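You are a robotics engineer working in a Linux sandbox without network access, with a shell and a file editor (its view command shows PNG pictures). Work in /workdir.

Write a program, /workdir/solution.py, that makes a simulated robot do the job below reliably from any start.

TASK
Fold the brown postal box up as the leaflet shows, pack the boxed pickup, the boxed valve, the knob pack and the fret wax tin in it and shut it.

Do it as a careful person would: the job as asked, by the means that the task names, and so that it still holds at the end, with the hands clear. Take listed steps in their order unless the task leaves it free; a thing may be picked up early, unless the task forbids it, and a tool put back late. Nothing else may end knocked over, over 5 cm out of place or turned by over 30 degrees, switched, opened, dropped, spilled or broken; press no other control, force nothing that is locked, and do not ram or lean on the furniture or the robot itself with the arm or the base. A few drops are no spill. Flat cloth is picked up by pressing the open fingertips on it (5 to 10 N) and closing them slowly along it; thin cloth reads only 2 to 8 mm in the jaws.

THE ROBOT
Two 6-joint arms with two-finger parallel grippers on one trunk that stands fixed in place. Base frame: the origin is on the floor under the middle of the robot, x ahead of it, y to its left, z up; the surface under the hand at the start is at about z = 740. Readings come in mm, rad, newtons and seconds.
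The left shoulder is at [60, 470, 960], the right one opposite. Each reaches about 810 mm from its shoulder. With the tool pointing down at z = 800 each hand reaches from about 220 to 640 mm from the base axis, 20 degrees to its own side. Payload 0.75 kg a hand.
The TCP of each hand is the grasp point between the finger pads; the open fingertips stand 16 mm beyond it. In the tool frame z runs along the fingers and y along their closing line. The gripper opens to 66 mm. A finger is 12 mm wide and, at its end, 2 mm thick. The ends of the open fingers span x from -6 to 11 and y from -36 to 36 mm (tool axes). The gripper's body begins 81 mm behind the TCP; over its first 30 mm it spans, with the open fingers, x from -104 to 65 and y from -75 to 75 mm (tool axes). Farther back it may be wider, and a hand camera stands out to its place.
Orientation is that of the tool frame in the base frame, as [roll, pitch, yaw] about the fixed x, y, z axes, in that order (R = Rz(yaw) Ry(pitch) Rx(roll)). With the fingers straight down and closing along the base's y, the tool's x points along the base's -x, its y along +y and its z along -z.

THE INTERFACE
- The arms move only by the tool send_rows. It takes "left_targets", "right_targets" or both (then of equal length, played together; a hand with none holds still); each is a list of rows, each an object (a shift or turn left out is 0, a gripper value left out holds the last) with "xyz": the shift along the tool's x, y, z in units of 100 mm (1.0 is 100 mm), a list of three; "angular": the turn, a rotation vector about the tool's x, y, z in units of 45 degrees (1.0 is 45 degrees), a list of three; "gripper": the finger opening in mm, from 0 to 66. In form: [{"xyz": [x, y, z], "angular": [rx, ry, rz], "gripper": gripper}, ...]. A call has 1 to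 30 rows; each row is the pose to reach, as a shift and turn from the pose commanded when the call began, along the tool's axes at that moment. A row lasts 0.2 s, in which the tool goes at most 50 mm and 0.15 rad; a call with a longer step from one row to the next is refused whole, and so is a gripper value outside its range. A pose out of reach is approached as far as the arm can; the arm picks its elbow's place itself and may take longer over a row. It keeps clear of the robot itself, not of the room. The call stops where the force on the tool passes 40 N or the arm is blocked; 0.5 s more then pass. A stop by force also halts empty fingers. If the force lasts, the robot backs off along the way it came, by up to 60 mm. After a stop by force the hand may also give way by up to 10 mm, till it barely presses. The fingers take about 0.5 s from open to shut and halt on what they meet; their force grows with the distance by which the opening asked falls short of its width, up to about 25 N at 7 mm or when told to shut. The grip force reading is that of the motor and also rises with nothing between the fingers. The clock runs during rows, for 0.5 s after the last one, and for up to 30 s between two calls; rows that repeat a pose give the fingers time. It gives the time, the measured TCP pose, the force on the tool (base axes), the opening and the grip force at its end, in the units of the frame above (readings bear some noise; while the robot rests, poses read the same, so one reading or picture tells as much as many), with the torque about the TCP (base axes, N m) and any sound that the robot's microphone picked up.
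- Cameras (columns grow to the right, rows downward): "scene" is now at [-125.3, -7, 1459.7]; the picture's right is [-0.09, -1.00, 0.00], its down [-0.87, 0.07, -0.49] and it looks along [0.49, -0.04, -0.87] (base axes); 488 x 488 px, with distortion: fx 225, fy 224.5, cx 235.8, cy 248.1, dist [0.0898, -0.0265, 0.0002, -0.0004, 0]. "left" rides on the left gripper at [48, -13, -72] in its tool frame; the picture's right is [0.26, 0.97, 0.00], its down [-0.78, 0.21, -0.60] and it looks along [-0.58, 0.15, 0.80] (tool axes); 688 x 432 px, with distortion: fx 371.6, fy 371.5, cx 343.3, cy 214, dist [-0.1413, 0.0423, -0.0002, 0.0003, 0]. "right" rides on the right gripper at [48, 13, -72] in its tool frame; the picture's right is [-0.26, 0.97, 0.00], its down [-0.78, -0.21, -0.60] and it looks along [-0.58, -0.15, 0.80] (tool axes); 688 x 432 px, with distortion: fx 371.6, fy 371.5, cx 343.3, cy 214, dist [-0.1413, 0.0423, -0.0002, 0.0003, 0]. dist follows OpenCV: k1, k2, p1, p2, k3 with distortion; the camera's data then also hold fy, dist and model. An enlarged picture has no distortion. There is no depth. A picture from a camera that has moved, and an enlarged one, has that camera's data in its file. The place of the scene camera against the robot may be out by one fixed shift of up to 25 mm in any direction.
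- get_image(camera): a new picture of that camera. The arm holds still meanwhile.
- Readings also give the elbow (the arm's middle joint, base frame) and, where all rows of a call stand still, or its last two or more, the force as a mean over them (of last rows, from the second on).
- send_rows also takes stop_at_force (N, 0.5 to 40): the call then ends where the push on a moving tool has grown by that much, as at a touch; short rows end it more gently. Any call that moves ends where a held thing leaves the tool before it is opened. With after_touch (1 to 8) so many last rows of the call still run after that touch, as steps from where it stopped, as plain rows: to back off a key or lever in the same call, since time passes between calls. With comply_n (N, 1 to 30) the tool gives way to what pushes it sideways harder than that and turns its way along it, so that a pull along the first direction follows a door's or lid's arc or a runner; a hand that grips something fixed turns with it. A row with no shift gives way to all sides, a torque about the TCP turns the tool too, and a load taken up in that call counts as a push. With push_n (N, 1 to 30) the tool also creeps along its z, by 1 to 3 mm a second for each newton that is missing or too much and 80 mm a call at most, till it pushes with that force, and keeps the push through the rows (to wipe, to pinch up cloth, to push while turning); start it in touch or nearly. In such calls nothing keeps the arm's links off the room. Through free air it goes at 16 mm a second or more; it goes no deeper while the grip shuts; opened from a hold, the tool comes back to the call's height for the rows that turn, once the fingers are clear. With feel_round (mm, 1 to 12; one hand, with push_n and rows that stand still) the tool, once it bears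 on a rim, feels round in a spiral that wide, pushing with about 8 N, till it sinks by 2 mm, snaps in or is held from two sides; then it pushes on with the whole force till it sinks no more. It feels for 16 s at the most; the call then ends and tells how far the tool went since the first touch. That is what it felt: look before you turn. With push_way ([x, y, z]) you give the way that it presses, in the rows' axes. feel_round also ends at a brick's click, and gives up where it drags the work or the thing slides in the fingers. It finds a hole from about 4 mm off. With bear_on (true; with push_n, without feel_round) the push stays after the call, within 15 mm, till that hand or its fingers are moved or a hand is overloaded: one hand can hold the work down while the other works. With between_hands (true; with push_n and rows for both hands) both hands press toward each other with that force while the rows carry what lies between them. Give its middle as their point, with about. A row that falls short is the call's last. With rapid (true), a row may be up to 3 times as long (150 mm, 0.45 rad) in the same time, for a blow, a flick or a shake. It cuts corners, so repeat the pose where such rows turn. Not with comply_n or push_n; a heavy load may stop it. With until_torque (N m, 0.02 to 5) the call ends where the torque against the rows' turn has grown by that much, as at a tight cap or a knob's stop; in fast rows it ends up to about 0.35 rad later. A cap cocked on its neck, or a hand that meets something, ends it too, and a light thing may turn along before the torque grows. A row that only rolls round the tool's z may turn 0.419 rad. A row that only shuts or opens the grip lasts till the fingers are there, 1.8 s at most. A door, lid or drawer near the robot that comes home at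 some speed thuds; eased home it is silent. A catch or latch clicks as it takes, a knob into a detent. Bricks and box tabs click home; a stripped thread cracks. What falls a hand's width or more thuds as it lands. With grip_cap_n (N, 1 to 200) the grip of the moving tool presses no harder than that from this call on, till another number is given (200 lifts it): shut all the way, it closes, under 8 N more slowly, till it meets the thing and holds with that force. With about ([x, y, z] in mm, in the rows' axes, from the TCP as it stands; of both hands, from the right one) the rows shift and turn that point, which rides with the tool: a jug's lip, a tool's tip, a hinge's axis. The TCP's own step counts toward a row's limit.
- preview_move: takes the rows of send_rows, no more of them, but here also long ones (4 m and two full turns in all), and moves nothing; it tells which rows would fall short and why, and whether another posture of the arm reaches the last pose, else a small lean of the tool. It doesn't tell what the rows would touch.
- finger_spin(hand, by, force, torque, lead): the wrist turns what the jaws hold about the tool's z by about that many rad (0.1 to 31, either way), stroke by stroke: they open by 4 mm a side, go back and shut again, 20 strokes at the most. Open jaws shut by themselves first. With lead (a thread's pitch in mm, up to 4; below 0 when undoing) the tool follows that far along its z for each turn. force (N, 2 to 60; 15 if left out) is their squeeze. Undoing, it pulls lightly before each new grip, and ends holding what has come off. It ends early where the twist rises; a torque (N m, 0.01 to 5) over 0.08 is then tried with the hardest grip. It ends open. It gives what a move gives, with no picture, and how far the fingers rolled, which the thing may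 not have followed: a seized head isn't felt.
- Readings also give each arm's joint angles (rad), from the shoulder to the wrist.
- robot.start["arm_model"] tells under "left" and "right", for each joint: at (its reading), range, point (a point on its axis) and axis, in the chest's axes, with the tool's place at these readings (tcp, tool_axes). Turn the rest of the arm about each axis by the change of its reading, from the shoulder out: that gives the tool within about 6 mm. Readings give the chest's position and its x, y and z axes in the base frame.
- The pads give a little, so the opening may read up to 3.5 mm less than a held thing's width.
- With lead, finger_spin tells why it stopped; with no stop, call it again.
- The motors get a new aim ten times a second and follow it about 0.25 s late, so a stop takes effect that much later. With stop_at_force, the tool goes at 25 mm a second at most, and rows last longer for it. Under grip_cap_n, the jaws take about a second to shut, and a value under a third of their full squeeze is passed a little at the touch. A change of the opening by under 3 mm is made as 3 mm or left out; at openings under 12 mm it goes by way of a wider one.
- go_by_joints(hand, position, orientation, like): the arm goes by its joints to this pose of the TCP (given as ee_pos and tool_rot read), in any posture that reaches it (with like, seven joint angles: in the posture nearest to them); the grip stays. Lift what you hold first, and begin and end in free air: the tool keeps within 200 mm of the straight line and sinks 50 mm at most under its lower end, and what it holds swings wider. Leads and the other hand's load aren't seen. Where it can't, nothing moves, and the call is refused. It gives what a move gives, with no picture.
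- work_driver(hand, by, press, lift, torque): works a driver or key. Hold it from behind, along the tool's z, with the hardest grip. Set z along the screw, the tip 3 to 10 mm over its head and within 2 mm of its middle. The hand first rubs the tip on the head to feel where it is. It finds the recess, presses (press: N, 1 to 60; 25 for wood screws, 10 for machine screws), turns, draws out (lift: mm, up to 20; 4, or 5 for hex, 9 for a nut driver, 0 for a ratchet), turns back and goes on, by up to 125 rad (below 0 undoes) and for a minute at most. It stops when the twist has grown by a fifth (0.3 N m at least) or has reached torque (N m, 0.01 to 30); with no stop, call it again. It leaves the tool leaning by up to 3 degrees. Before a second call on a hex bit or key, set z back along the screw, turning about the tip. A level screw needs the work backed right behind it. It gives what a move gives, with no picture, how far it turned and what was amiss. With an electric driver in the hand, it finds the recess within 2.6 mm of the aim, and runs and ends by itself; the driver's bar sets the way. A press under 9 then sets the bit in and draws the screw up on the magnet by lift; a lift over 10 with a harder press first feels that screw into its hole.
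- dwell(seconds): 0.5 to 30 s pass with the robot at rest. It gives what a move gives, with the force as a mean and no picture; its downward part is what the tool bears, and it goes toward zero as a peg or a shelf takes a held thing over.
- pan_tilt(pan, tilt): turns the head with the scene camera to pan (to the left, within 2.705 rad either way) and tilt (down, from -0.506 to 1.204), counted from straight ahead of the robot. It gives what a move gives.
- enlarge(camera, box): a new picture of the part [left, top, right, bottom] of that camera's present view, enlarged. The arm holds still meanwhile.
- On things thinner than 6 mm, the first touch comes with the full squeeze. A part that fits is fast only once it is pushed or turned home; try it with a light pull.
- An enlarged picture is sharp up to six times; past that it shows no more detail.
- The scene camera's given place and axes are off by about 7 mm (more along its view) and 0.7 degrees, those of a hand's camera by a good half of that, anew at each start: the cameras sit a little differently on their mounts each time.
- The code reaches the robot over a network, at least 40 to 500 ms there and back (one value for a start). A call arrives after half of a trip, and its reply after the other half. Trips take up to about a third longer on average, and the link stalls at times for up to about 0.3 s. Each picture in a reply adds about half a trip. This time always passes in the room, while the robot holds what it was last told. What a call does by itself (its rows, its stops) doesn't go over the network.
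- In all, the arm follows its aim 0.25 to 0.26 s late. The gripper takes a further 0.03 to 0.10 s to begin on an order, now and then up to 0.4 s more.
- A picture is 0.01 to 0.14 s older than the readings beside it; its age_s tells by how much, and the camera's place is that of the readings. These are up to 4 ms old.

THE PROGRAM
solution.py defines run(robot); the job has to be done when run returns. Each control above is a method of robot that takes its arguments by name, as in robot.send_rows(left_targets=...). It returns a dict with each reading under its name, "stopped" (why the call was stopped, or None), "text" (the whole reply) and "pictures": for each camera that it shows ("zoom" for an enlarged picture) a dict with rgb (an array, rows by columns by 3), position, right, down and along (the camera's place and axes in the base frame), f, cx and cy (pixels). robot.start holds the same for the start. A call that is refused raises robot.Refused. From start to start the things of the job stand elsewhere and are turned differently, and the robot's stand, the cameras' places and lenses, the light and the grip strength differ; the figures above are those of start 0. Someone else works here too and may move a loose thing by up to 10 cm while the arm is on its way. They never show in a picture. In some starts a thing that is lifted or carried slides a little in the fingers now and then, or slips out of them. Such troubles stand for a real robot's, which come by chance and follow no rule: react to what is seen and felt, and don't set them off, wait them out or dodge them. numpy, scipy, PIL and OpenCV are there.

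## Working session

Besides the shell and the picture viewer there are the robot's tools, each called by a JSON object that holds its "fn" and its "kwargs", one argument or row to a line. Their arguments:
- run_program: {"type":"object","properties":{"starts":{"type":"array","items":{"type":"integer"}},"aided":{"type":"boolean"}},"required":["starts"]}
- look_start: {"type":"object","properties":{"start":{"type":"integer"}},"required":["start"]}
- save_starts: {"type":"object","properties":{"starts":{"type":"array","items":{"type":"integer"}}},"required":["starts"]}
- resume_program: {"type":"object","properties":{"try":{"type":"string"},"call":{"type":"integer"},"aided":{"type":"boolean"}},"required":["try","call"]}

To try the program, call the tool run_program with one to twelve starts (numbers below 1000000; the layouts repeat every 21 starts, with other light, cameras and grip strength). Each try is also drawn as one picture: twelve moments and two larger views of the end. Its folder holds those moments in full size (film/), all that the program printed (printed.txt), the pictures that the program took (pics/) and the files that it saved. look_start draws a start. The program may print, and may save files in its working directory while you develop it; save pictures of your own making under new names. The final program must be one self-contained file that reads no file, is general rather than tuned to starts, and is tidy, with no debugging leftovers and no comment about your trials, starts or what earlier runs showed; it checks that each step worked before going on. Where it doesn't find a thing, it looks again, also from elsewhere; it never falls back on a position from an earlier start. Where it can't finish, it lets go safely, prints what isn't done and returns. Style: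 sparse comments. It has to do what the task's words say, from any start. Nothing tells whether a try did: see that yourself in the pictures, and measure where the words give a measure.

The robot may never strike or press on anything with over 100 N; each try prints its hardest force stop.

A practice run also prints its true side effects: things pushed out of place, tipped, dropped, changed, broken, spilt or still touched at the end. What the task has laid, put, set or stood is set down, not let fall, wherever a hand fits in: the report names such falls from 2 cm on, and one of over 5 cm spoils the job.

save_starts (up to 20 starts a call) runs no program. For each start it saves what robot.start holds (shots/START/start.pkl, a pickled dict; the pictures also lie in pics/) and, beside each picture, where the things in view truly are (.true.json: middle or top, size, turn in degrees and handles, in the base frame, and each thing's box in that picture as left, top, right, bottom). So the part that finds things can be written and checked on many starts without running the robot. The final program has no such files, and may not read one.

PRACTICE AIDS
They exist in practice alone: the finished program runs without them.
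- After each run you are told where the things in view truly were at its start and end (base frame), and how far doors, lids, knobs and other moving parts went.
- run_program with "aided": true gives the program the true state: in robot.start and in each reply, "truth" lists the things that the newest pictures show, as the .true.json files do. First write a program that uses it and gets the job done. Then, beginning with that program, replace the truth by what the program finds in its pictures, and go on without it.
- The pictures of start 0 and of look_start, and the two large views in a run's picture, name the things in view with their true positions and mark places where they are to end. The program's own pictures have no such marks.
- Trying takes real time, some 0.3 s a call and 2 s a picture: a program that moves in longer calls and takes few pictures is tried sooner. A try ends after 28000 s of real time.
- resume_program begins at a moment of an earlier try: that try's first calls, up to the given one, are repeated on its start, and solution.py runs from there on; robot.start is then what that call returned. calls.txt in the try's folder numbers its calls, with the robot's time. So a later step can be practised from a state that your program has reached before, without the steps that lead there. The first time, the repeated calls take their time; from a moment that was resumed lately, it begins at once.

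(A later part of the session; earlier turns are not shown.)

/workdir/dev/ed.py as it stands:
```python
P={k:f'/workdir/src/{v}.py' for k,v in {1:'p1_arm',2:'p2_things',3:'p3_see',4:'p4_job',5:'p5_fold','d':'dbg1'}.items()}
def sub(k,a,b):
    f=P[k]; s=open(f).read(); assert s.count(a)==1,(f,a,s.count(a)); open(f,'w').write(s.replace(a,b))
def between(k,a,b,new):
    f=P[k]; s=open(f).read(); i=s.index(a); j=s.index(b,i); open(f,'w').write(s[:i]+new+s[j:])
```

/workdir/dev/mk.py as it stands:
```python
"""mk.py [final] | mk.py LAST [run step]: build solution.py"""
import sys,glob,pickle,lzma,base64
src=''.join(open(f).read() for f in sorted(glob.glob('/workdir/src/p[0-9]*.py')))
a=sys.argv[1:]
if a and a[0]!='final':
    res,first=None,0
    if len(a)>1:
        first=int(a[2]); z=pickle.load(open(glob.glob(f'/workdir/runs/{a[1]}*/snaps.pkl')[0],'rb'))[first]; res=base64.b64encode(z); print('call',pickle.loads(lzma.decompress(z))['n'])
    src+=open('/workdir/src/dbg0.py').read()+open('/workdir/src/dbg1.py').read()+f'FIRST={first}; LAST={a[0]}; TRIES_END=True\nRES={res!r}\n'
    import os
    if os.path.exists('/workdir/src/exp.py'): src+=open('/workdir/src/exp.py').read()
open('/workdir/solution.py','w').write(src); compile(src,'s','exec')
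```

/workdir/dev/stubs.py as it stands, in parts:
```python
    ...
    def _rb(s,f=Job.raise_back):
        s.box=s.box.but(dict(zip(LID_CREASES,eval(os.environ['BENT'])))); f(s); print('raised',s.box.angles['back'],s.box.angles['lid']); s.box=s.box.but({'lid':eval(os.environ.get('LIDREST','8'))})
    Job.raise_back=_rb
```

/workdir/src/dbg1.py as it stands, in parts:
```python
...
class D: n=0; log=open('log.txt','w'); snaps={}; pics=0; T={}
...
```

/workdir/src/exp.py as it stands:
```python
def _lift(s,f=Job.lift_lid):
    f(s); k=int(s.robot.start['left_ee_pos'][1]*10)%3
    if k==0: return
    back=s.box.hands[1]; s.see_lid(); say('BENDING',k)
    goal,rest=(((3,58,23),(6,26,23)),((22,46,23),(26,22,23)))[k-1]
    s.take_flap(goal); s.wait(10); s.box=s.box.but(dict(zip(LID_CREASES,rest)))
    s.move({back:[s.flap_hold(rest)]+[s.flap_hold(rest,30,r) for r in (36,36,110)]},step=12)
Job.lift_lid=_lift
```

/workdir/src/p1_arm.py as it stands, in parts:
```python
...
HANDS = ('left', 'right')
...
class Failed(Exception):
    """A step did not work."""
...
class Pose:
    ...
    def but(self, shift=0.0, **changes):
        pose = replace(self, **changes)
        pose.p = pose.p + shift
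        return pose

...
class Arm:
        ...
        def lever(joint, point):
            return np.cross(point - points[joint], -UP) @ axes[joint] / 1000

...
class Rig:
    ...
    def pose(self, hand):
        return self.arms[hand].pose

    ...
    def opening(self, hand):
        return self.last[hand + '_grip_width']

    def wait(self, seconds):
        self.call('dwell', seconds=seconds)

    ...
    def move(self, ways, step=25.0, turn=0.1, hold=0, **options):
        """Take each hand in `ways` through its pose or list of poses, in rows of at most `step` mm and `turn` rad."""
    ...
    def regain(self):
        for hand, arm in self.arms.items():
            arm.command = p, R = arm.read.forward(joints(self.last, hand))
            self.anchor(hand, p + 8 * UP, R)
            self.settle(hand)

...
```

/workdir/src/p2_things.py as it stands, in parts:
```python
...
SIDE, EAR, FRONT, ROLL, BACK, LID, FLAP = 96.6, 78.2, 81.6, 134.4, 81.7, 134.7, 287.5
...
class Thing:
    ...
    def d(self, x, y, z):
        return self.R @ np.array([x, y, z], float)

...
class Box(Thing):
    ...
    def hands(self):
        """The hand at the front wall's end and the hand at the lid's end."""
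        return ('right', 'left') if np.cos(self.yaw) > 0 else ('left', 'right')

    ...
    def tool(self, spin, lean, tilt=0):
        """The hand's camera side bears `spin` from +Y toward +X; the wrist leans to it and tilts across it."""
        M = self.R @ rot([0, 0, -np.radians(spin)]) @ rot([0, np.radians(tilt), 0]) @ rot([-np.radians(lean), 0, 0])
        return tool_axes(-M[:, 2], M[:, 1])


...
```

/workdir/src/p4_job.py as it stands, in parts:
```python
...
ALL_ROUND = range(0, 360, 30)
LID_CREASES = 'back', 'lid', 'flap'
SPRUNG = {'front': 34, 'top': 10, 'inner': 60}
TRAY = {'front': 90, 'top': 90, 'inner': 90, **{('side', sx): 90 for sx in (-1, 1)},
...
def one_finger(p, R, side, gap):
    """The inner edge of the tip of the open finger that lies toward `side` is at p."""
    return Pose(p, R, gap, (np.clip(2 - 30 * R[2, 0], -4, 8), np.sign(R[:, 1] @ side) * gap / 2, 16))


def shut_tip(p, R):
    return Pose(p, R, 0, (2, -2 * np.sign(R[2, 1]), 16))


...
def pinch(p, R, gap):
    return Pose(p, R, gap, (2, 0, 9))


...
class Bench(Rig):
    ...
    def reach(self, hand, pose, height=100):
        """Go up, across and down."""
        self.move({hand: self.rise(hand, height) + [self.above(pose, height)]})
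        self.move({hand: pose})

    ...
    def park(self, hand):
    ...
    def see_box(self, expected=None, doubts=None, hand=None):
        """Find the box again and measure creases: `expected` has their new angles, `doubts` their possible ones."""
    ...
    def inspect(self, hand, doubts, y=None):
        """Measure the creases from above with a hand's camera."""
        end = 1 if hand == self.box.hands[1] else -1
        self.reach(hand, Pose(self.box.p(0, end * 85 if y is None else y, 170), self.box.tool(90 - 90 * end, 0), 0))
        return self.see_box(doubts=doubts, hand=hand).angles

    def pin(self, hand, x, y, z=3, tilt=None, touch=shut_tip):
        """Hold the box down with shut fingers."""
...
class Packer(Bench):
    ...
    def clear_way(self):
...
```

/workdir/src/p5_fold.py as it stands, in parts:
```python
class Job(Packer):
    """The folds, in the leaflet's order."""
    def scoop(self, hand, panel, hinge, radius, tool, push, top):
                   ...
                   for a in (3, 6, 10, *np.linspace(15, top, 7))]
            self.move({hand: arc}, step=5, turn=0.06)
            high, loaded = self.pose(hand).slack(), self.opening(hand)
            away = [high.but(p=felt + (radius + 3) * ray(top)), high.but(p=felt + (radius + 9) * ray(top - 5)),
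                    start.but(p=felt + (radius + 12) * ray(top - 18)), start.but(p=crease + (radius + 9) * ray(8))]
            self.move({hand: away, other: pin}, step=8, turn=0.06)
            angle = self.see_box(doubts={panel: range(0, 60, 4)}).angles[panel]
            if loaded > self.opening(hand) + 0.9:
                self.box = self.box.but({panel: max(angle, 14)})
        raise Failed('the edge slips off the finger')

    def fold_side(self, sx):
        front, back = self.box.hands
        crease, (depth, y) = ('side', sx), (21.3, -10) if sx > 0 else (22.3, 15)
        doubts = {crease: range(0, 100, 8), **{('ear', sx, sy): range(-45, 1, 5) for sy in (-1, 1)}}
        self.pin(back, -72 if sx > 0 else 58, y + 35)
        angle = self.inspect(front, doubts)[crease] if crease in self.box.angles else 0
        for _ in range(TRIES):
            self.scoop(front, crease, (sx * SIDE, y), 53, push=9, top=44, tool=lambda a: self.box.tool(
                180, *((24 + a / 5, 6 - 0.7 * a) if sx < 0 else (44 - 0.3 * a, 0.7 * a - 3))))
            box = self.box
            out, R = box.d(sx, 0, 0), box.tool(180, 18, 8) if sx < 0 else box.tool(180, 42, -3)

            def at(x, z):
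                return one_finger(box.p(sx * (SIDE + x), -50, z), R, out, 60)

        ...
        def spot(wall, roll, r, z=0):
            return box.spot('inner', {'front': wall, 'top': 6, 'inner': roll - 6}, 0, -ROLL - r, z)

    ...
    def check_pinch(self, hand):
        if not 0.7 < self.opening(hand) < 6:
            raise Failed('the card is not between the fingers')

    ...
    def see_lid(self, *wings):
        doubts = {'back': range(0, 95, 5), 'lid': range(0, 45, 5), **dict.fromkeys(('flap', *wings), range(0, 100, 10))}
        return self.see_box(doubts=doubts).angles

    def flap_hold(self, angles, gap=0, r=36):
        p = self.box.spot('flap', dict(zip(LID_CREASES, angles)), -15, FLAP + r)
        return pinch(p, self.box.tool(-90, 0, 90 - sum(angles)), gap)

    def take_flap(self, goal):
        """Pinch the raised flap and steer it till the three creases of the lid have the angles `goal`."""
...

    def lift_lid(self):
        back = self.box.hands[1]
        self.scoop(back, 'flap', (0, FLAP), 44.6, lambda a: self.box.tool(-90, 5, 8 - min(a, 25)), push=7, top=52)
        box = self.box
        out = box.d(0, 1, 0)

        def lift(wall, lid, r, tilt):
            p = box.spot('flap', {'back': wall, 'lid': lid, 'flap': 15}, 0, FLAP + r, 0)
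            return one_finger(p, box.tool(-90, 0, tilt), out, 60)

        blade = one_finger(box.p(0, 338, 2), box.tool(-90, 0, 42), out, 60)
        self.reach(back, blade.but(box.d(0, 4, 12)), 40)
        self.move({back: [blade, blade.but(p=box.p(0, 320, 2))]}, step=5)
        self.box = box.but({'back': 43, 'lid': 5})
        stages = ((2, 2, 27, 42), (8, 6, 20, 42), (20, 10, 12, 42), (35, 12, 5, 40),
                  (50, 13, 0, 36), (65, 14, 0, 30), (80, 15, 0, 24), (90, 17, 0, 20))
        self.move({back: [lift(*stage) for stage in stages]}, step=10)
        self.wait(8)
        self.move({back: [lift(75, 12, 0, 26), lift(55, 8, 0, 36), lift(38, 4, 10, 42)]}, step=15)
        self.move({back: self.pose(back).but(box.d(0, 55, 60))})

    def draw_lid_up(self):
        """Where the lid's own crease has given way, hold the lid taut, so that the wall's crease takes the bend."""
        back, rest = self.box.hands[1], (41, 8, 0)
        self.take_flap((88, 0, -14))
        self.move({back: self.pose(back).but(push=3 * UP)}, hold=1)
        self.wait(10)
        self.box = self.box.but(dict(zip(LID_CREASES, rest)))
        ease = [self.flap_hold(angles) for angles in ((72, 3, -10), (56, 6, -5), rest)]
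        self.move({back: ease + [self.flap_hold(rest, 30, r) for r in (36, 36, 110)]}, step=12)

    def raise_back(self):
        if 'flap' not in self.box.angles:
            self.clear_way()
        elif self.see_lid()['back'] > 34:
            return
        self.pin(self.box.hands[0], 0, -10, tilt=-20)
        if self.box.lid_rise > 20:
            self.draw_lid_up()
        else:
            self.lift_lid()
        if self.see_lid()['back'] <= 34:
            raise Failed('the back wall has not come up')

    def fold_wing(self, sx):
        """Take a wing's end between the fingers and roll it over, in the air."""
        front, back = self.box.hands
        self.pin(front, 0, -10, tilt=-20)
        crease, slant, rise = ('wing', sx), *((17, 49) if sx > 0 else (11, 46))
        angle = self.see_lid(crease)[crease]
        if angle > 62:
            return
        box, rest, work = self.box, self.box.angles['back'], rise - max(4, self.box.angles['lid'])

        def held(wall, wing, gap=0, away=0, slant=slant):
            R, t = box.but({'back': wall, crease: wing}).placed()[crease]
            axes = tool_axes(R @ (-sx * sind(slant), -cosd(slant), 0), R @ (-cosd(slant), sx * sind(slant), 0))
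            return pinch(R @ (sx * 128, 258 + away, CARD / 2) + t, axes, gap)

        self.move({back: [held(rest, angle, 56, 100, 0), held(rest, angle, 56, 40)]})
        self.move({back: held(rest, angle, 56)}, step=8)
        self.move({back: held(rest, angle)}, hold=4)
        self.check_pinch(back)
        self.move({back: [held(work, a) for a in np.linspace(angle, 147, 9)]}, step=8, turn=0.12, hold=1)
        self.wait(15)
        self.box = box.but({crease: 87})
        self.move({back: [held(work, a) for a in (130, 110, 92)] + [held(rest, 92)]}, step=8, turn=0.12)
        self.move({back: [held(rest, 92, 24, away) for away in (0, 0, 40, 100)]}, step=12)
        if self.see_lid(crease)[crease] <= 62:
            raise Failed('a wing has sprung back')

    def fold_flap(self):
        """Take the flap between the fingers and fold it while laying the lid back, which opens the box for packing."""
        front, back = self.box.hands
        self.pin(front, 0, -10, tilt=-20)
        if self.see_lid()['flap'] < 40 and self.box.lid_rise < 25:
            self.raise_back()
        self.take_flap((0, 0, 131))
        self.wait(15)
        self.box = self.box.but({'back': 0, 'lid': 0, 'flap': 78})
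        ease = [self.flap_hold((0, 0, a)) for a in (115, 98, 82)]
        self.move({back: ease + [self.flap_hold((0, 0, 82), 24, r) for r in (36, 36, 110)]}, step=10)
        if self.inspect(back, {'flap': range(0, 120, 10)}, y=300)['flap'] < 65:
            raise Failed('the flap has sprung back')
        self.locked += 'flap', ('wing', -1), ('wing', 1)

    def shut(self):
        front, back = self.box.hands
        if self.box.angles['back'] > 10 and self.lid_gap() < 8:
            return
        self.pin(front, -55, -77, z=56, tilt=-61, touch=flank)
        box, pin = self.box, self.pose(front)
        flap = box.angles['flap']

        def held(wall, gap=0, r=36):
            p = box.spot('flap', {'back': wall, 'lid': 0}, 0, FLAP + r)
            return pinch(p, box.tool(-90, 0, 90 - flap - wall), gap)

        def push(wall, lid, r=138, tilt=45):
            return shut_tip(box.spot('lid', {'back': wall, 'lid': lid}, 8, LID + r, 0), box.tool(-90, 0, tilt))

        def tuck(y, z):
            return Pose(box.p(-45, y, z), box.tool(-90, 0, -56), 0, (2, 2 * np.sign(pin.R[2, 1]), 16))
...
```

```bash
cd /workdir/dev; rm ../src/exp.py; python3 - <<'E'
from ed import *
s=open('/workdir/src/p5_fold.py').read()
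a=s.index('    def flap_hold(self'); b=s.index('    def lift_lid(self):')
s=s[:a]+s[b:]
a=s.index('    def draw_lid_up(self):'); b=s.index('    def raise_back(self):')
s=s[:a]+'''    def behind_lid(self, wall, lid, r=138, tilt=45):
        p = self.box.spot('lid', {'back': wall, 'lid': lid}, 8, LID + r, 0)
        return shut_tip(p, self.box.tool(-90, 0, tilt))

    def press_wall_up(self):
        """Where the lid's own crease has taken the bend, push close to that crease, so that it has little lever."""
        back, wall, lid = self.box.hands[1], self.box.angles['back'], self.box.angles['lid']

        def way(*stages):
            return [self.behind_lid(wall, lid + bend, r, 60) for wall, bend, r in stages]

        self.reach(back, *way((wall, -10, 230)))
        self.box = self.box.but({'back': 41})
        self.move({back: way((wall, -6, 135), (wall + 6, 8, 125), (max(35, wall + 12), 11, 105), (50, 11, 72),
                             (62, 8, 48), (76, 6, 40), (92, 6, 40))}, step=7)
        self.wait(10)
        self.move({back: way((72, 2, 48), (54, 0, 75), (38, -4, 120), (34, -8, 220))}, step=12)

'''+s[b:]
a=s.index("        self.take_flap((0, 0, 131))"); b=s.index("        if self.inspect(back, {'flap': range(0, 120, 10)}")
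s=s[:a]+'''        box = self.box
        now = np.array([box.angles[crease] for crease in ('back', 'lid', 'flap')])

        def held(angles, gap=0, r=36):
            p = box.spot('flap', dict(zip(('back', 'lid', 'flap'), angles)), -15, FLAP + r)
            return pinch(p, box.tool(-90, 0, 90 - sum(angles)), gap)

        self.move({back: held(now, 50, 75)})
        self.move({back: held(now, 50)}, step=8)
        self.move({back: held(now)}, hold=4)
        self.check_pinch(back)
        self.move({back: [held(angles) for angles in np.linspace(now, (0, 0, 131), 5)[1:]]}, step=10, hold=1)
        self.wait(15)
        self.box = box.but({'back': 0, 'lid': 0, 'flap': 78})
        ease = [held((0, 0, a)) for a in (115, 98, 82)]
        self.move({back: ease + [held((0, 0, 82), 24, r) for r in (36, 36, 110)]}, step=10)
'''+s[b:]
open('/workdir/src/p5_fold.py','w').write(s)
sub(4,"LID_CREASES = 'back', 'lid', 'flap'\n","")
sub(5,"self.draw_lid_up()","self.press_wall_up()")
sub(5,"""        def push(wall, lid, r=138, tilt=45):
            return shut_tip(box.spot('lid', {'back': wall, 'lid': lid}, 8, LID + r, 0), box.tool(-90, 0, tilt))

""","")
sub(5,"""        box, pin = self.box, self.pose(front)
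        flap = box.angles['flap']
""","""        box, pin, push = self.box, self.pose(front), self.behind_lid
        flap = box.angles['flap']
""")
sub(5,"""        self.move({back: [held(work, a) for a in (130, 110, 92)] + [held(rest, 92)]}, step=8, turn=0.12)
""","""        rest = min(rest, work)
        self.move({back: [held(work, a) for a in (130, 110, 92)] + [held(rest, 92)]}, step=8, turn=0.12)
""")
sub(5,"self.move({back: [lift(*stage) for stage in stages]}, step=10)","self.move({back: [lift(*stage) for stage in stages]}, step=4)")
E
sed -i "s/dict(zip(LID_CREASES,eval/dict(zip(('back','lid','flap'),eval/" stubs.py
python3 mk.py final;  for n in 3 6; do for b in 5,25,27 28,22,24; do echo == $n $b; LIDREST=25 BENT=$b python3 fake2.py $n | grep -E "press_wall|raised|The box|Not done|cannot|fold_wing.*REACH" | cut -c1-150; done; done; python3 mk.py 10 063_start105 10
```

```text
== 3 5,25,27
   press_wall_up:1415 < raise_back:1427 | l.rail-lid:-1 l.d405-lid:-1 l.d405-flap:-1 l.d405-w+:-0 l.body-lid:-1 l.body-flap:-1 l.cam-lid:-1 l.fing-lid
   press_wall_up:1418 < raise_back:1427 | l.fing-lid:-1 l.fing-flap:-1 l.rail-flap:-1 l.cam-lid:-1 l.cam-flap:-0 l.rail-lid:-0 l.d405-lid:-1 l.d405-fl
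raised 41 25
fold a wing in: the left hand cannot reach [543. 160. 925.]
fold a wing in: the left hand cannot reach [543. 160. 925.]
fold a wing in: the left hand cannot reach [543. 160. 925.]
fold a wing in: the left hand cannot reach [543. 160. 925.]
Not done: fold a wing in, fold a wing in, fold the flap in, pack the boxed pickup, pack the boxed valve, pack the knob pack, pack the fret wax tin, sh
== 3 28,22,24
   press_wall_up:1415 < raise_back:1427 | l.rail-lid:-1 l.d405-lid:-1 l.d405-flap:-1 l.d405-w+:-0 l.body-lid:-1 l.body-flap:-1 l.cam-lid:-1 l.rail-fla
   press_wall_up:1418 < raise_back:1427 | l.fing-lid:-1 l.fing-flap:-1 l.rail-flap:-1 l.rail-lid:-1 l.cam-lid:-1 l.cam-flap:-1 l.d405-lid:-1 l.d405-fl
raised 41 22
fold a wing in: the left hand cannot reach [543. 160. 925.]
fold a wing in: the left hand cannot reach [543. 160. 925.]
fold a wing in: the left hand cannot reach [543. 160. 925.]
fold a wing in: the left hand cannot reach [543. 160. 925.]
Not done: fold a wing in, fold a wing in, fold the flap in, pack the boxed pickup, pack the boxed valve, pack the knob pack, pack the fret wax tin, sh
== 6 5,25,27
   press_wall_up:1415 < raise_back:1427 | r.rail-lid:-1 r.d405-lid:-1 r.d405-flap:-1 r.d405-w+:-0 r.body-lid:-1 r.body-flap:-1 r.cam-lid:-1 r.fing-lid
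   press_wall_up:1418 < raise_back:1427 | r.fing-lid:-1 r.fing-flap:-1 r.rail-flap:-1 r.cam-lid:-1 r.cam-flap:-0 r.rail-lid:-0 r.d405-lid:-1 r.d405-fl
raised 41 25
fold a wing in: the right hand cannot reach [ 543. -160.  925.]
fold a wing in: the right hand cannot reach [ 543. -160.  925.]
fold a wing in: the right hand cannot reach [ 543. -160.  925.]
fold a wing in: the right hand cannot reach [ 543. -160.  925.]
Not done: fold a wing in, fold a wing in, fold the flap in, pack the boxed pickup, pack the boxed valve, pack the knob pack, pack the fret wax tin, sh
== 6 28,22,24
   press_wall_up:1415 < raise_back:1427 | r.rail-lid:-1 r.d405-lid:-1 r.d405-flap:-1 r.d405-w+:-0 r.body-lid:-1 r.body-flap:-1 r.cam-lid:-1 r.rail-fla
   press_wall_up:1418 < raise_back:1427 | r.fing-lid:-1 r.fing-flap:-1 r.rail-flap:-1 r.rail-lid:-1 r.cam-lid:-1 r.cam-flap:-1 r.d405-lid:-1 r.d405-fl
raised 41 22
fold a wing in: the right hand cannot reach [ 543. -160.  925.]
fold a wing in: the right hand cannot reach [ 543. -160.  925.]
fold a wing in: the right hand cannot reach [ 543. -160.  925.]
fold a wing in: the right hand cannot reach [ 543. -160.  925.]
Not done: fold a wing in, fold a wing in, fold the flap in, pack the boxed pickup, pack the boxed valve, pack the knob pack, pack the fret wax tin, sh
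call 334
```

{"fn": "resume_program", "kwargs": {
  "try": "063_start105",
  "call": 334,
  "aided": true
}}

```text
start 105: the program ran to its end; ended at 950 s after 33 calls; force stops 0; side effects: spares box is still touched; picture: runs/069_start105/film.png
truly, at the start (base frame, mm): brown postal box middle [436.0, -85.0, 741.0], turned 2.0 degrees; boxed pickup middle [492.0, -532.0, 752.0], turned 61.0 degrees; brown postal box inside top [436.0, -83.0, 743.0], turned 2.0 degrees; boxed valve middle [292.0, -380.0, 753.0], turned 47.0 degrees; knob pack middle [282.0, 264.0, 751.0], turned 91.0 degrees; fret wax tin middle [428.0, 317.0, 750.0], turned -113.0 degrees; brown postal box left lid wing middle [316.0, 125.0, 741.0], turned to 0.0 degrees (shut 90.0, open 0.0); brown postal box left back ear middle [309.0, 18.0, 741.0], turned to 0.0 degrees (shut 90.0, open 0.0); brown postal box lid middle [428.0, 126.0, 741.0], turned to 0.0 degrees (shut 90.0, open 0.0); brown postal box back wall middle [432.0, 23.0, 741.0], turned to -0.0 degrees (shut 90.0, open 0.0); brown postal box inner wall middle [443.0, -252.0, 741.0], turned to -0.0 degrees (shut 90.0, open 0.0); brown postal box lid flap middle [424.0, 225.0, 741.0], turned to 0.0 degrees (shut 90.0, open 0.0); brown postal box left side middle [313.0, -90.0, 741.0], turned to 0.0 degrees (shut 90.0, open 0.0); brown postal box wall top middle [442.0, -223.0, 741.0], turned to -0.0 degrees (shut 90.0, open 0.0); brown postal box front wall middle [440.0, -193.0, 741.0], turned to -0.0 degrees (shut 90.0, open 0.0); brown postal box right lid wing middle [540.0, 134.0, 741.0], turned to 0.0 degrees (shut 90.0, open 0.0)
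truly, at the end (base frame, mm): brown postal box middle [408.0, -28.0, 741.0], turned 0.0 degrees; boxed pickup middle [492.0, -532.0, 752.0], turned 61.0 degrees; brown postal box inside top [408.0, -26.0, 743.0], turned 0.0 degrees; boxed valve middle [292.0, -380.0, 753.0], turned 47.0 degrees; knob pack middle [368.0, 445.0, 751.0], turned 120.0 degrees; fret wax tin middle [519.0, 372.0, 750.0], turned -113.0 degrees; brown postal box inner wall middle [409.0, -102.0, 768.0], turned to 89.4 degrees (shut 90.0, open 0.0); brown postal box front wall middle [409.0, -109.0, 768.0], turned to 89.5 degrees (shut 90.0, open 0.0); brown postal box wall top middle [409.0, -106.0, 795.0], turned to 89.8 degrees (shut 90.0, open 0.0); brown postal box lid flap middle [407.0, 207.0, 908.0], turned to 23.3 degrees (shut 90.0, open 0.0); brown postal box right front ear middle [476.0, -106.0, 768.0], turned to 89.6 degrees (shut 90.0, open 0.0); brown postal box right side middle [505.0, -27.0, 768.0], turned to 89.3 degrees (shut 90.0, open 0.0); brown postal box left side middle [312.0, -28.0, 768.0], turned to 89.8 degrees (shut 90.0, open 0.0); brown postal box right back ear middle [475.0, 52.0, 768.0], turned to 87.8 degrees (shut 90.0, open 0.0); brown postal box back wall middle [408.0, 74.0, 759.0], turned to 41.9 degrees (shut 90.0, open 0.0); brown postal box left back ear middle [341.0, 51.0, 768.0], turned to 88.6 degrees (shut 90.0, open 0.0)
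truly, parts that move: brown postal box left lid wing turns from 90 (shut) to 0 (open) degrees: 0 at the start, 0 to 0.1 on the way, 0.1 at the end; brown postal box left back ear turns from 90 (shut) to 0 (open) degrees: 0 at the start, 0 to 88.6 on the way, 88.6 at the end; brown postal box lid turns from 90 (shut) to 0 (open) degrees: 0 at the start, 0 to 16.3 on the way, 4.4 at the end; brown postal box back wall turns from 90 (shut) to 0 (open) degrees: -0 at the start, -0.2 to 90.5 on the way, 41.9 at the end; brown postal box inner wall turns from 90 (shut) to 0 (open) degrees: -0 at the start, -0 to 89.4 on the way, 89.4 at the end; brown postal box lid flap turns from 90 (shut) to 0 (open) degrees: 0 at the start, 0 to 50.1 on the way, 23.3 at the end; brown postal box left side turns from 90 (shut) to 0 (open) degrees: 0 at the start, 0 to 89.8 on the way, 89.8 at the end; brown postal box wall top turns from 90 (shut) to 0 (open) degrees: -0 at the start, -0 to 90 on the way, 89.8 at the end
```

```bash
cd /workdir/dev; python3 - <<'E'
from ed import *
s=open('/workdir/src/p5_fold.py').read()
a=s.index('    def press_wall_up(self):'); b=s.index('    def fold_wing(self, sx):')
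s=s[:a]+'''    def press_wall_up(self):
        """Where the lid's own crease has taken the bend, push close to that crease, so that it has little lever."""
        back, wall, lid = self.box.hands[1], self.box.angles['back'], self.box.angles['lid']
        rest = np.clip(48 - lid, wall, 41)
        top = 2.2 * rest

        def way(*stages):
            return [self.behind_lid(wall, lid + bend, r, 60) for wall, bend, r in stages]

        self.reach(back, *way((wall, -10, 230)))
        self.box = self.box.but({'back': rest})
        self.move({back: way((wall, -6, 135), (wall + 6, 8, 125), (0.65 * top, 10, 100), (top, 8, 65))}, step=4)
        self.wait(10)
        self.move({back: way((0.7 * top, 0, 90), (rest, -6, 125), (rest, -12, 220))}, step=12)

    def raise_back(self):
        if 'flap' not in self.box.angles:
            self.clear_way()
        elif self.see_lid().lid_rise > 38:
            return
        self.pin(self.box.hands[0], 0, -10, tilt=-20)
        if self.box.lid_rise > 20:
            self.press_wall_up()
        else:
            self.lift_lid()
        if self.see_lid().lid_rise <= 38:
            raise Failed('the back wall has not come up')

'''+s[b:]
open('/workdir/src/p5_fold.py','w').write(s)
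sub(5,"""        return self.see_box(doubts=doubts).angles

    def lift_lid""","""        return self.see_box(doubts=doubts)

    def lift_lid""")
sub(5,"angle = self.see_lid(crease)[crease]","angle = self.see_lid(crease).angles[crease]")
sub(5,"if self.see_lid(crease)[crease] <= 62:","if self.see_lid(crease).angles[crease] <= 62:")
sub(5,"if self.see_lid()['flap'] < 40 and self.box.lid_rise < 25:","if self.see_lid().angles['flap'] < 40 and self.box.lid_rise < 25:")
E
python3 mk.py final;  for n in 3 6; do for b in 5,25,27 28,25,24; do echo == $n $b; LIDREST=25 BENT=$b python3 fake2.py $n | grep -E "raised|The box|Not done|cannot|fold_wing.*REACH" | cut -c1-150; done; done; python3 mk.py 10 063_start105 10
```

```text
== 3 5,25,27
raised 23 25
The box is folded, packed and shut.
== 3 28,25,24
raised 28 25
The box is folded, packed and shut.
== 6 5,25,27
raised 23 25
The box is folded, packed and shut.
== 6 28,25,24
raised 28 25
The box is folded, packed and shut.
call 334
```

{"fn": "resume_program", "kwargs": {
  "try": "063_start105",
  "call": 334,
  "aided": true
}}

```text
start 105: the program ran to its end; ended at 951 s after 33 calls; force stops 0; side effects: spares box is still touched; picture: runs/070_start105/film.png
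truly, at the start (base frame, mm): brown postal box middle [436.0, -85.0, 741.0], turned 2.0 degrees; boxed pickup middle [492.0, -532.0, 752.0], turned 61.0 degrees; brown postal box inside top [436.0, -83.0, 743.0], turned 2.0 degrees; boxed valve middle [292.0, -380.0, 753.0], turned 47.0 degrees; knob pack middle [282.0, 264.0, 751.0], turned 91.0 degrees; fret wax tin middle [428.0, 317.0, 750.0], turned -113.0 degrees; brown postal box left lid wing middle [316.0, 125.0, 741.0], turned to 0.0 degrees (shut 90.0, open 0.0); brown postal box left back ear middle [309.0, 18.0, 741.0], turned to 0.0 degrees (shut 90.0, open 0.0); brown postal box lid middle [428.0, 126.0, 741.0], turned to 0.0 degrees (shut 90.0, open 0.0); brown postal box back wall middle [432.0, 23.0, 741.0], turned to -0.0 degrees (shut 90.0, open 0.0); brown postal box inner wall middle [443.0, -252.0, 741.0], turned to -0.0 degrees (shut 90.0, open 0.0); brown postal box lid flap middle [424.0, 225.0, 741.0], turned to 0.0 degrees (shut 90.0, open 0.0); brown postal box left side middle [313.0, -90.0, 741.0], turned to 0.0 degrees (shut 90.0, open 0.0); brown postal box wall top middle [442.0, -223.0, 741.0], turned to -0.0 degrees (shut 90.0, open 0.0); brown postal box front wall middle [440.0, -193.0, 741.0], turned to -0.0 degrees (shut 90.0, open 0.0); brown postal box right lid wing middle [540.0, 134.0, 741.0], turned to 0.0 degrees (shut 90.0, open 0.0)
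truly, at the end (base frame, mm): brown postal box middle [408.0, -27.0, 741.0], turned 0.0 degrees; boxed pickup middle [492.0, -532.0, 752.0], turned 61.0 degrees; brown postal box inside top [408.0, -26.0, 743.0], turned 0.0 degrees; boxed valve middle [292.0, -380.0, 753.0], turned 47.0 degrees; knob pack middle [368.0, 445.0, 751.0], turned 120.0 degrees; fret wax tin middle [519.0, 372.0, 750.0], turned -113.0 degrees; brown postal box inner wall middle [409.0, -102.0, 768.0], turned to 89.4 degrees (shut 90.0, open 0.0); brown postal box front wall middle [409.0, -109.0, 768.0], turned to 89.5 degrees (shut 90.0, open 0.0); brown postal box wall top middle [409.0, -106.0, 795.0], turned to 89.8 degrees (shut 90.0, open 0.0); brown postal box lid flap middle [407.0, 207.0, 909.0], turned to 23.0 degrees (shut 90.0, open 0.0); brown postal box right front ear middle [476.0, -105.0, 768.0], turned to 89.6 degrees (shut 90.0, open 0.0); brown postal box right side middle [505.0, -27.0, 768.0], turned to 89.3 degrees (shut 90.0, open 0.0); brown postal box left side middle [312.0, -28.0, 768.0], turned to 89.8 degrees (shut 90.0, open 0.0); brown postal box right back ear middle [475.0, 52.0, 768.0], turned to 87.8 degrees (shut 90.0, open 0.0); brown postal box back wall middle [408.0, 74.0, 759.0], turned to 42.0 degrees (shut 90.0, open 0.0); brown postal box left back ear middle [341.0, 51.0, 768.0], turned to 88.6 degrees (shut 90.0, open 0.0)
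truly, parts that move: brown postal box left lid wing turns from 90 (shut) to 0 (open) degrees: 0 at the start, 0 to 0.1 on the way, 0.1 at the end; brown postal box left back ear turns from 90 (shut) to 0 (open) degrees: 0 at the start, 0 to 88.6 on the way, 88.6 at the end; brown postal box lid turns from 90 (shut) to 0 (open) degrees: 0 at the start, 0 to 16.5 on the way, 4.6 at the end; brown postal box back wall turns from 90 (shut) to 0 (open) degrees: -0 at the start, -0.2 to 90.5 on the way, 42 at the end; brown postal box inner wall turns from 90 (shut) to 0 (open) degrees: -0 at the start, -0 to 89.4 on the way, 89.4 at the end; brown postal box lid flap turns from 90 (shut) to 0 (open) degrees: 0 at the start, 0 to 49.3 on the way, 23 at the end; brown postal box left side turns from 90 (shut) to 0 (open) degrees: 0 at the start, 0 to 89.8 on the way, 89.8 at the end; brown postal box wall top turns from 90 (shut) to 0 (open) degrees: -0 at the start, -0 to 90 on the way, 89.8 at the end
```

```bash
cd /workdir/dev; cat > ../src/exp.py <<'E'
_load=load
def load(robot,s):
    j=_load(robot,s); j.last=robot.dwell(seconds=0.5); j.regain(); j.pinned=None
    for h in HANDS: j.arms[h].pose=j.pose(h).but(grip=66 if j.opening(h)>5 else 0)
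    j.box=j.box.but({'back':5,'lid':25,'flap':27}); return j
Job.pack=lambda s,n:None
E
python3 mk.py 18 063_start105 10
```

```text
call 334
```

{"fn": "resume_program", "kwargs": {
  "try": "063_start105",
  "call": 366,
  "aided": true
}}

```text
start 105: the program ran to its end; ended at 1626 s after 203 calls; force stops 0; side effects: none; picture: runs/071_start105/film.png
truly, at the start (base frame, mm): brown postal box middle [436.0, -85.0, 741.0], turned 2.0 degrees; boxed pickup middle [492.0, -532.0, 752.0], turned 61.0 degrees; brown postal box inside top [436.0, -83.0, 743.0], turned 2.0 degrees; boxed valve middle [292.0, -380.0, 753.0], turned 47.0 degrees; knob pack middle [282.0, 264.0, 751.0], turned 91.0 degrees; fret wax tin middle [428.0, 317.0, 750.0], turned -113.0 degrees; brown postal box left lid wing middle [316.0, 125.0, 741.0], turned to 0.0 degrees (shut 90.0, open 0.0); brown postal box left back ear middle [309.0, 18.0, 741.0], turned to 0.0 degrees (shut 90.0, open 0.0); brown postal box lid middle [428.0, 126.0, 741.0], turned to 0.0 degrees (shut 90.0, open 0.0); brown postal box back wall middle [432.0, 23.0, 741.0], turned to -0.0 degrees (shut 90.0, open 0.0); brown postal box inner wall middle [443.0, -252.0, 741.0], turned to -0.0 degrees (shut 90.0, open 0.0); brown postal box lid flap middle [424.0, 225.0, 741.0], turned to 0.0 degrees (shut 90.0, open 0.0); brown postal box left side middle [313.0, -90.0, 741.0], turned to 0.0 degrees (shut 90.0, open 0.0); brown postal box wall top middle [442.0, -223.0, 741.0], turned to -0.0 degrees (shut 90.0, open 0.0); brown postal box front wall middle [440.0, -193.0, 741.0], turned to -0.0 degrees (shut 90.0, open 0.0); brown postal box right lid wing middle [540.0, 134.0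, 741.0], turned to 0.0 degrees (shut 90.0, open 0.0)
truly, at the end (base frame, mm): brown postal box middle [408.0, -23.0, 741.0], turned 1.0 degrees; boxed pickup middle [492.0, -532.0, 752.0], turned 61.0 degrees; brown postal box inside top [408.0, -22.0, 743.0], turned 1.0 degrees; boxed valve middle [292.0, -380.0, 753.0], turned 47.0 degrees; knob pack middle [368.0, 445.0, 751.0], turned 120.0 degrees; fret wax tin middle [519.0, 372.0, 750.0], turned -113.0 degrees; brown postal box lid flap middle [404.0, 259.0, 803.0], turned to 78.1 degrees (shut 90.0, open 0.0); brown postal box left lid wing middle [311.0, 182.0, 783.0], turned to 84.6 degrees (shut 90.0, open 0.0); brown postal box lid middle [405.0, 185.0, 762.0], turned to 12.2 degrees (shut 90.0, open 0.0); brown postal box right lid wing middle [498.0, 185.0, 783.0], turned to 86.7 degrees (shut 90.0, open 0.0); brown postal box wall top middle [410.0, -102.0, 795.0], turned to 89.4 degrees (shut 90.0, open 0.0); brown postal box left front ear middle [343.0, -103.0, 768.0], turned to 89.6 degrees (shut 90.0, open 0.0); brown postal box front wall middle [410.0, -105.0, 768.0], turned to 89.5 degrees (shut 90.0, open 0.0); brown postal box inner wall middle [410.0, -98.0, 768.0], turned to 89.8 degrees (shut 90.0, open 0.0); brown postal box right front ear middle [477.0, -101.0, 768.0], turned to 89.6 degrees (shut 90.0, open 0.0); brown postal box back wall middle [407.0, 85.0, 742.0], turned to 2.0 degrees (shut 90.0, open 0.0)
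truly, parts that move: brown postal box left lid wing turns from 90 (shut) to 0 (open) degrees: 0 at the start, -0.6 to 142.2 on the way, 84.6 at the end; brown postal box left back ear turns from 90 (shut) to 0 (open) degrees: 0 at the start, 0 to 88.4 on the way, 88 at the end; brown postal box lid turns from 90 (shut) to 0 (open) degrees: 0 at the start, 0 to 85.6 on the way, 12.2 at the end; brown postal box back wall turns from 90 (shut) to 0 (open) degrees: -0 at the start, -0 to 27.7 on the way, 2 at the end; brown postal box inner wall turns from 90 (shut) to 0 (open) degrees: -0 at the start, -0 to 89.9 on the way, 89.8 at the end; brown postal box lid flap turns from 90 (shut) to 0 (open) degrees: 0 at the start, -23.3 to 131.5 on the way, 78.1 at the end; brown postal box left side turns from 90 (shut) to 0 (open) degrees: 0 at the start, 0 to 89.8 on the way, 89.6 at the end; brown postal box wall top turns from 90 (shut) to 0 (open) degrees: -0 at the start, -0 to 89.9 on the way, 89.4 at the end
shut the lid: the lid has come up again
shut the lid: the lid has come up again
shut the lid: the lid has come up again
shut the lid: the lid has come up again
GAVE UP at 18 shut the lid
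```

```bash
cd /workdir/dev; cat > ../src/exp.py <<'E'
_load=load
def _ear(self,sx,over):
    front,hand=self.box.hands; sy=1; crease=('ear',sx,1)
    self.pin(front, -55, -77, z=56, tilt=-61, touch=flank)
    box=self.box; out, R = box.d(sx, 0, 0), box.tool(0, 20 if sx < 0 else 34)
    def touch(a, r, z, gap, side, off=0):
        p = box.spot(crease, {crease: a}, sx * (SIDE + z), sy * (EAR + r), -off)
        return one_finger(p, R, side * out, gap)
    way = [touch(a, 42, 18, 66, -1) for a in (70, 80, 100, 120, 135, over)]
    wall = box.spot(('side', sx), {}, sx * (SIDE + 40), 0, 0)
    self.reach(hand, touch(62, 46, 18, 66, -1), 62)
    self.move({hand: way + [touch(over, 42, 18, (wall - way[-1].p) @ out, -1)]}, step=7, hold=1)
    self.wait(15)
    self.move({hand: way[::-1] + [touch(66, 44, 20, 66, -1)]}, step=10)
    self.park(hand); self.probe()
def load(robot,s):
    j=D.job=_load(robot,s); j.last=robot.dwell(seconds=0.5); j.regain(); j.pinned=None
    for h in HANDS: j.arms[h].pose=j.pose(h).but(grip=66 if j.opening(h)>5 else 0)
    j.box=j.box.but({'back':5,'lid':25,'flap':27})
    _ear(j,-1,153); j.pin(j.box.hands[0], 0, -10, tilt=-20); j.see_lid(); j.press_wall_up(); j.probe(); j.see_lid()
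    if j.box.angles['back']<14:
        _ear(j,1,153); j.pin(j.box.hands[0], 0, -10, tilt=-20); j.see_lid(); j.press_wall_up(); j.probe(); j.see_lid()
    return j
E
python3 mk.py 9 063_start105 10
```

```text
call 334
```

{"fn": "resume_program", "kwargs": {
  "try": "063_start105",
  "call": 366,
  "aided": true
}}

```text
start 105: the program ran to its end; ended at 1175 s after 79 calls; force stops 0; side effects: spares box is still touched; picture: runs/072_start105/film.png
truly, at the start (base frame, mm): brown postal box middle [436.0, -85.0, 741.0], turned 2.0 degrees; boxed pickup middle [492.0, -532.0, 752.0], turned 61.0 degrees; brown postal box inside top [436.0, -83.0, 743.0], turned 2.0 degrees; boxed valve middle [292.0, -380.0, 753.0], turned 47.0 degrees; knob pack middle [282.0, 264.0, 751.0], turned 91.0 degrees; fret wax tin middle [428.0, 317.0, 750.0], turned -113.0 degrees; brown postal box left lid wing middle [316.0, 125.0, 741.0], turned to 0.0 degrees (shut 90.0, open 0.0); brown postal box left back ear middle [309.0, 18.0, 741.0], turned to 0.0 degrees (shut 90.0, open 0.0); brown postal box lid middle [428.0, 126.0, 741.0], turned to 0.0 degrees (shut 90.0, open 0.0); brown postal box back wall middle [432.0, 23.0, 741.0], turned to -0.0 degrees (shut 90.0, open 0.0); brown postal box inner wall middle [443.0, -252.0, 741.0], turned to -0.0 degrees (shut 90.0, open 0.0); brown postal box lid flap middle [424.0, 225.0, 741.0], turned to 0.0 degrees (shut 90.0, open 0.0); brown postal box left side middle [313.0, -90.0, 741.0], turned to 0.0 degrees (shut 90.0, open 0.0); brown postal box wall top middle [442.0, -223.0, 741.0], turned to -0.0 degrees (shut 90.0, open 0.0); brown postal box front wall middle [440.0, -193.0, 741.0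], turned to -0.0 degrees (shut 90.0, open 0.0); brown postal box right lid wing middle [540.0, 134.0, 741.0], turned to 0.0 degrees (shut 90.0, open 0.0)
truly, at the end (base frame, mm): brown postal box middle [410.0, -25.0, 741.0], turned 0.0 degrees; boxed pickup middle [492.0, -532.0, 752.0], turned 61.0 degrees; brown postal box inside top [410.0, -24.0, 743.0], turned 0.0 degrees; boxed valve middle [292.0, -380.0, 753.0], turned 47.0 degrees; knob pack middle [368.0, 445.0, 751.0], turned 120.0 degrees; fret wax tin middle [519.0, 372.0, 750.0], turned -113.0 degrees; brown postal box inner wall middle [410.0, -100.0, 768.0], turned to 89.9 degrees (shut 90.0, open 0.0); brown postal box front wall middle [410.0, -107.0, 768.0], turned to 89.5 degrees (shut 90.0, open 0.0); brown postal box lid flap middle [408.0, 227.0, 876.0], turned to 23.8 degrees (shut 90.0, open 0.0); brown postal box wall top middle [410.0, -104.0, 795.0], turned to 89.3 degrees (shut 90.0, open 0.0); brown postal box right front ear middle [478.0, -103.0, 768.0], turned to 89.6 degrees (shut 90.0, open 0.0); brown postal box right side middle [506.0, -25.0, 768.0], turned to 89.3 degrees (shut 90.0, open 0.0); brown postal box left side middle [313.0, -26.0, 768.0], turned to 89.7 degrees (shut 90.0, open 0.0); brown postal box right back ear middle [476.0, 52.0, 768.0], turned to 91.8 degrees (shut 90.0, open 0.0); brown postal box left back ear middle [342.0, 52.0, 768.0], turned to 91.2 degrees (shut 90.0, open 0.0); brown postal box back wall middle [409.0, 83.0, 746.0], turned to 9.3 degrees (shut 90.0, open 0.0)
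truly, parts that move: brown postal box left lid wing turns from 90 (shut) to 0 (open) degrees: 0 at the start, 0 to 0.1 on the way, 0 at the end; brown postal box left back ear turns from 90 (shut) to 0 (open) degrees: 0 at the start, 0 to 158.6 on the way, 91.2 at the end; brown postal box lid turns from 90 (shut) to 0 (open) degrees: 0 at the start, 0 to 73.5 on the way, 66.9 at the end; brown postal box back wall turns from 90 (shut) to 0 (open) degrees: -0 at the start, -0 to 20.7 on the way, 9.3 at the end; brown postal box inner wall turns from 90 (shut) to 0 (open) degrees: -0 at the start, -0 to 89.9 on the way, 89.9 at the end; brown postal box lid flap turns from 90 (shut) to 0 (open) degrees: 0 at the start, 0 to 24 on the way, 23.8 at the end; brown postal box left side turns from 90 (shut) to 0 (open) degrees: 0 at the start, 0 to 89.8 on the way, 89.7 at the end; brown postal box wall top turns from 90 (shut) to 0 (open) degrees: -0 at the start, -0 to 89.8 on the way, 89.3 at the end
```

```bash
cd /workdir; grep -E "PROBE|see_lid|press_wall|STOP|_ear|load" runs/072_start105/log.txt | cut -c1-220; echo; grep -E "see_lid|press_wall" runs/071_start105/log.txt | cut -c1-170 | head -12
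```

```text
344 SEE pin:856<load:1683 [403.8 -31.6] 0.0 err[-4.1 -3.3] 0.1 back=5 lid=25(28) flap=27(24) 
345   m pin:857<load:1683 r [-55. -77.  64.] e[-0.1  0.  -0.2] g0.0/0 F[-4. -4.  4.]
346   m pin:858<load:1683 r [-55. -77.  56.] e[-0.4  0.8 -0.7] g0.0/0 F[-4. -2. 12.]
347 SEE pin:859<load:1683 [403.6 -31. ] -0.1 err[-4.3 -2.9] -0.1 back=5 lid=25(28) flap=27(24) 
348   m reach:773<load:1683 l [-57. 101. 146.] e[ 0.3 -0.  -1.1] g65.9/66 F[-4.  4.  0.]
349   m reach:774<load:1683 l [-57. 101.  19.] e[-1.8 -0.4 -0.3] g65.9/66 F[ 1. -2.  3.]
350   m load:1683 l [-76.  41.  19.] e[-0.1  0.7 -0.8] g21.5/22 F[-4.  7.  2.]
352   m load:1683 l [-57.  97.  21.] e[-2.2 -0.1 -2.5] g65.9/66 F[ 5. -6. -4.]
355 PROBE load:1683 front=90.5 top=89.8 inner=89.4 lid=28.4 flap=24.0 s-=89.8 e-+=91.3 e+-=90.0 [(0.0, 65.9), (19.7, 0.0)]
361 SEE pin:856<load:1683 [404.5 -31. ] -0.0 err[-4.2 -3.1] -0.1 back=5 lid=25(28) flap=27(24) 
362   m pin:857<load:1683 r [  0. -10.  11.] e[-0.1  0.  -1.1] g0.0/0 F[-4. -6.  3.]
363   m pin:858<load:1683 r [  0. -10.   3.] e[ 0.6  0.8 -0.6] g0.0/0 F[ 3.  2. 11.]
364 SEE pin:859<load:1683 [405.6 -29.8] 0.1 err[-4.  -3.2] -0.2 back=5 lid=25(28) flap=27(24) 
365 SEE see_lid:1379<load:1683 [405.7 -29.8] 0.2 err[-3.9 -3.2] -0.1 back=7 lid=26(28) flap=26(24) 
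366   m reach:773<press_wall_up:1415 l [  8. 345. 158.] e[0.9 0.6 1.1] g0.0/0 F[-5. -1.  2.]
367   m reach:774<press_wall_up:1415 l [  8. 345. 100.] e[0.8 0.7 0.9] g0.0/0 F[1. 1. 2.]
370   m press_wall_up:1417<load:1683 l [  8. 128. 105.] e[1.2 1.2 0. ] g0.0/0 F[-5.  5.  3.]
372   m press_wall_up:1419<load:1683 l [  8. 310. 149.] e[ 0.1 -1.2 -1. ] g0.0/0 F[ 1. -1. -4.]
373 PROBE load:1683 front=89.5 top=89.6 inner=89.7 back=9.2 flap=23.9 s-=89.7 e-+=91.2 s+=89.2 e+-=89.6 e++=87.5 [(20.3, 0.0), (19.5, 0.0)]
374 SEE see_lid:1379<load:1683 [405.5 -29.9] 0.1 err[-4.1 -3.3] -0.2 back=10 lid=33 flap=26(24) 
382 SEE pin:856<load:1685 [405.2 -30.2] -0.1 err[-4.2 -3.6] -0.4 back=10 lid=33(34) flap=26(24) 
383   m pin:857<load:1685 r [-55. -77.  64.] e[1.4 0.3 2.3] g0.0/0 F[-4. -3.  3.]
384   m pin:858<load:1685 r [-55. -77.  56.] e[ 0.8  1.6 -1.3] g0.0/0 F[-1. -2. 14.]
385 SEE pin:859<load:1685 [405.1 -29.6] -0.0 err[-4.3 -3. ] -0.3 back=10 lid=33(34) flap=26(24) 
386   m reach:773<load:1685 l [ 57. 101. 182.] e[-0.1  0.8 -1.4] g65.9/66 F[-10.   5.  -2.]
387   m reach:774<load:1685 l [ 57. 101.  19.] e[ 0.8 -0.   1.6] g65.9/66 F[-1.  0.  2.]
388   m load:1685 l [76. 41. 19.] e[ 0.2  0.9 -4.6] g21.1/22 F[ 9. -6. -6.]
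390   m load:1685 l [57. 97. 21.] e[-0.8  0.5 -3.6] g65.9/66 F[ 9. -6. -4.]
393 PROBE load:1685 front=90.4 top=89.6 inner=89.6 lid=32.0 flap=23.9 s-=89.7 e-+=91.2 e+-=90.0 [(0.0, 65.9), (19.4, 0.0)]
399 SEE pin:856<load:1685 [405.  -29.2] 0.3 err[-4.3 -3. ] -0.3 back=10 lid=33 flap=26(24) 
400   m pin:857<load:1685 r [  0. -10.  11.] e[-0.1 -0.3 -1.3] g0.0/0 F[-4. -6.  3.]
401   m pin:858<load:1685 r [  0. -10.   3.] e[ 1.1  1.  -0.2] g0.0/0 F[ 2.  1. 14.]
402 SEE pin:859<load:1685 [405.2 -28.9] 0.3 err[-4.2 -3.3] 0.0 back=10(8) lid=33 flap=26(24) 
403 SEE see_lid:1379<load:1685 [405.4 -29. ] 0.3 err[-4.  -3.3] 0.0 back=8 lid=31 flap=25 
404   m reach:773<press_wall_up:1415 l [  8. 335. 172.] e[ 0.3 -0.2  0.3] g0.0/0 F[ 0. -0.  2.]
405   m reach:774<press_wall_up:1415 l [  8. 335. 121.] e[1.4 0.6 2.1] g0.0/0 F[ 2. -0.  3.]
407   m press_wall_up:1417<load:1685 l [  8. 141.  96.] e[2.  1.3 0.4] g0.0/0 F[-5.  4.  4.]
409   m press_wall_up:1419<load:1685 l [  8. 311. 145.] e[ 0.3  0.6 -0.6] g0.0/0 F[ 1. -1. -4.]
410 PROBE load:1685 front=89.5 top=89.3 inner=89.9 back=9.3 flap=23.8 s-=89.7 e-+=91.2 s+=89.3 e+-=89.6 e++=91.8 [(18.3, 0.0), (19.2, 0.0)]
411 SEE see_lid:1379<load:1685 [405.5 -28.8] 0.3 err[-4.1 -3.4] -0.0 back=10 lid=33 flap=25 

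337 SEE see_lid:1379<raise_back:1424 [403.9 -31.6] 0.0 err[-3.9 -3.4] 0.0 back=7 lid=26 flap=26(24) 
349   m reach:773<press_wall_up:1415 l [  8. 346. 156.] e[2.2 0.7 1.7] g0.0/0 F[-1. -2.  3.]
350   m reach:774<press_wall_up:1415 l [  8. 346.  98.] e[0.1 1.  1.9] g0.0/0 F[-1.  0.  3.]
353   m press_wall_up:1417<raise_back:1428 l [  8. 128. 105.] e[1.8 2.2 0.5] g0.0/0 F[-6.  4.  2.]
355   m press_wall_up:1419<raise_back:1428 l [  8. 310. 149.] e[ 2.1 -0.2  0.9] g0.0/0 F[ 7. -1. -5.]
356 SEE see_lid:1379<raise_back:1431 [404.  -31.2] 0.0 err[-4.2 -3.4] 0.0 back=11 lid=33 flap=26(24) 
357 SEE see_lid:1379<fold_wing:1439 [404.1 -31. ] 0.0 err[-4.1 -3.2] 0.0 back=10 lid=33 flap=25 w+=1 
365 SEE see_lid:1379<fold_wing:1459 [404.  -30.4] 0.1 err[-4.  -2.8] -0.1 back=8 lid=34 flap=5(3) w+=86 
366 SEE see_lid:1379<fold_wing:1439 [403.9 -30.6] 0.2 err[-4.1 -3. ] -0.0 back=9 lid=33 flap=5(3) w+=86 w-=-1 
374 SEE see_lid:1379<fold_wing:1459 [404.6 -30.7] 0.1 err[-4.  -2.7] -0.0 back=8 lid=30 flap=-1(-4) w+=86 w-=85 
375 SEE see_lid:1379<fold_flap:1466 [404.6 -30.7] 0.2 err[-4.  -2.7] 0.0 back=8 lid=30 flap=-2 w+=86 w-=85 
```

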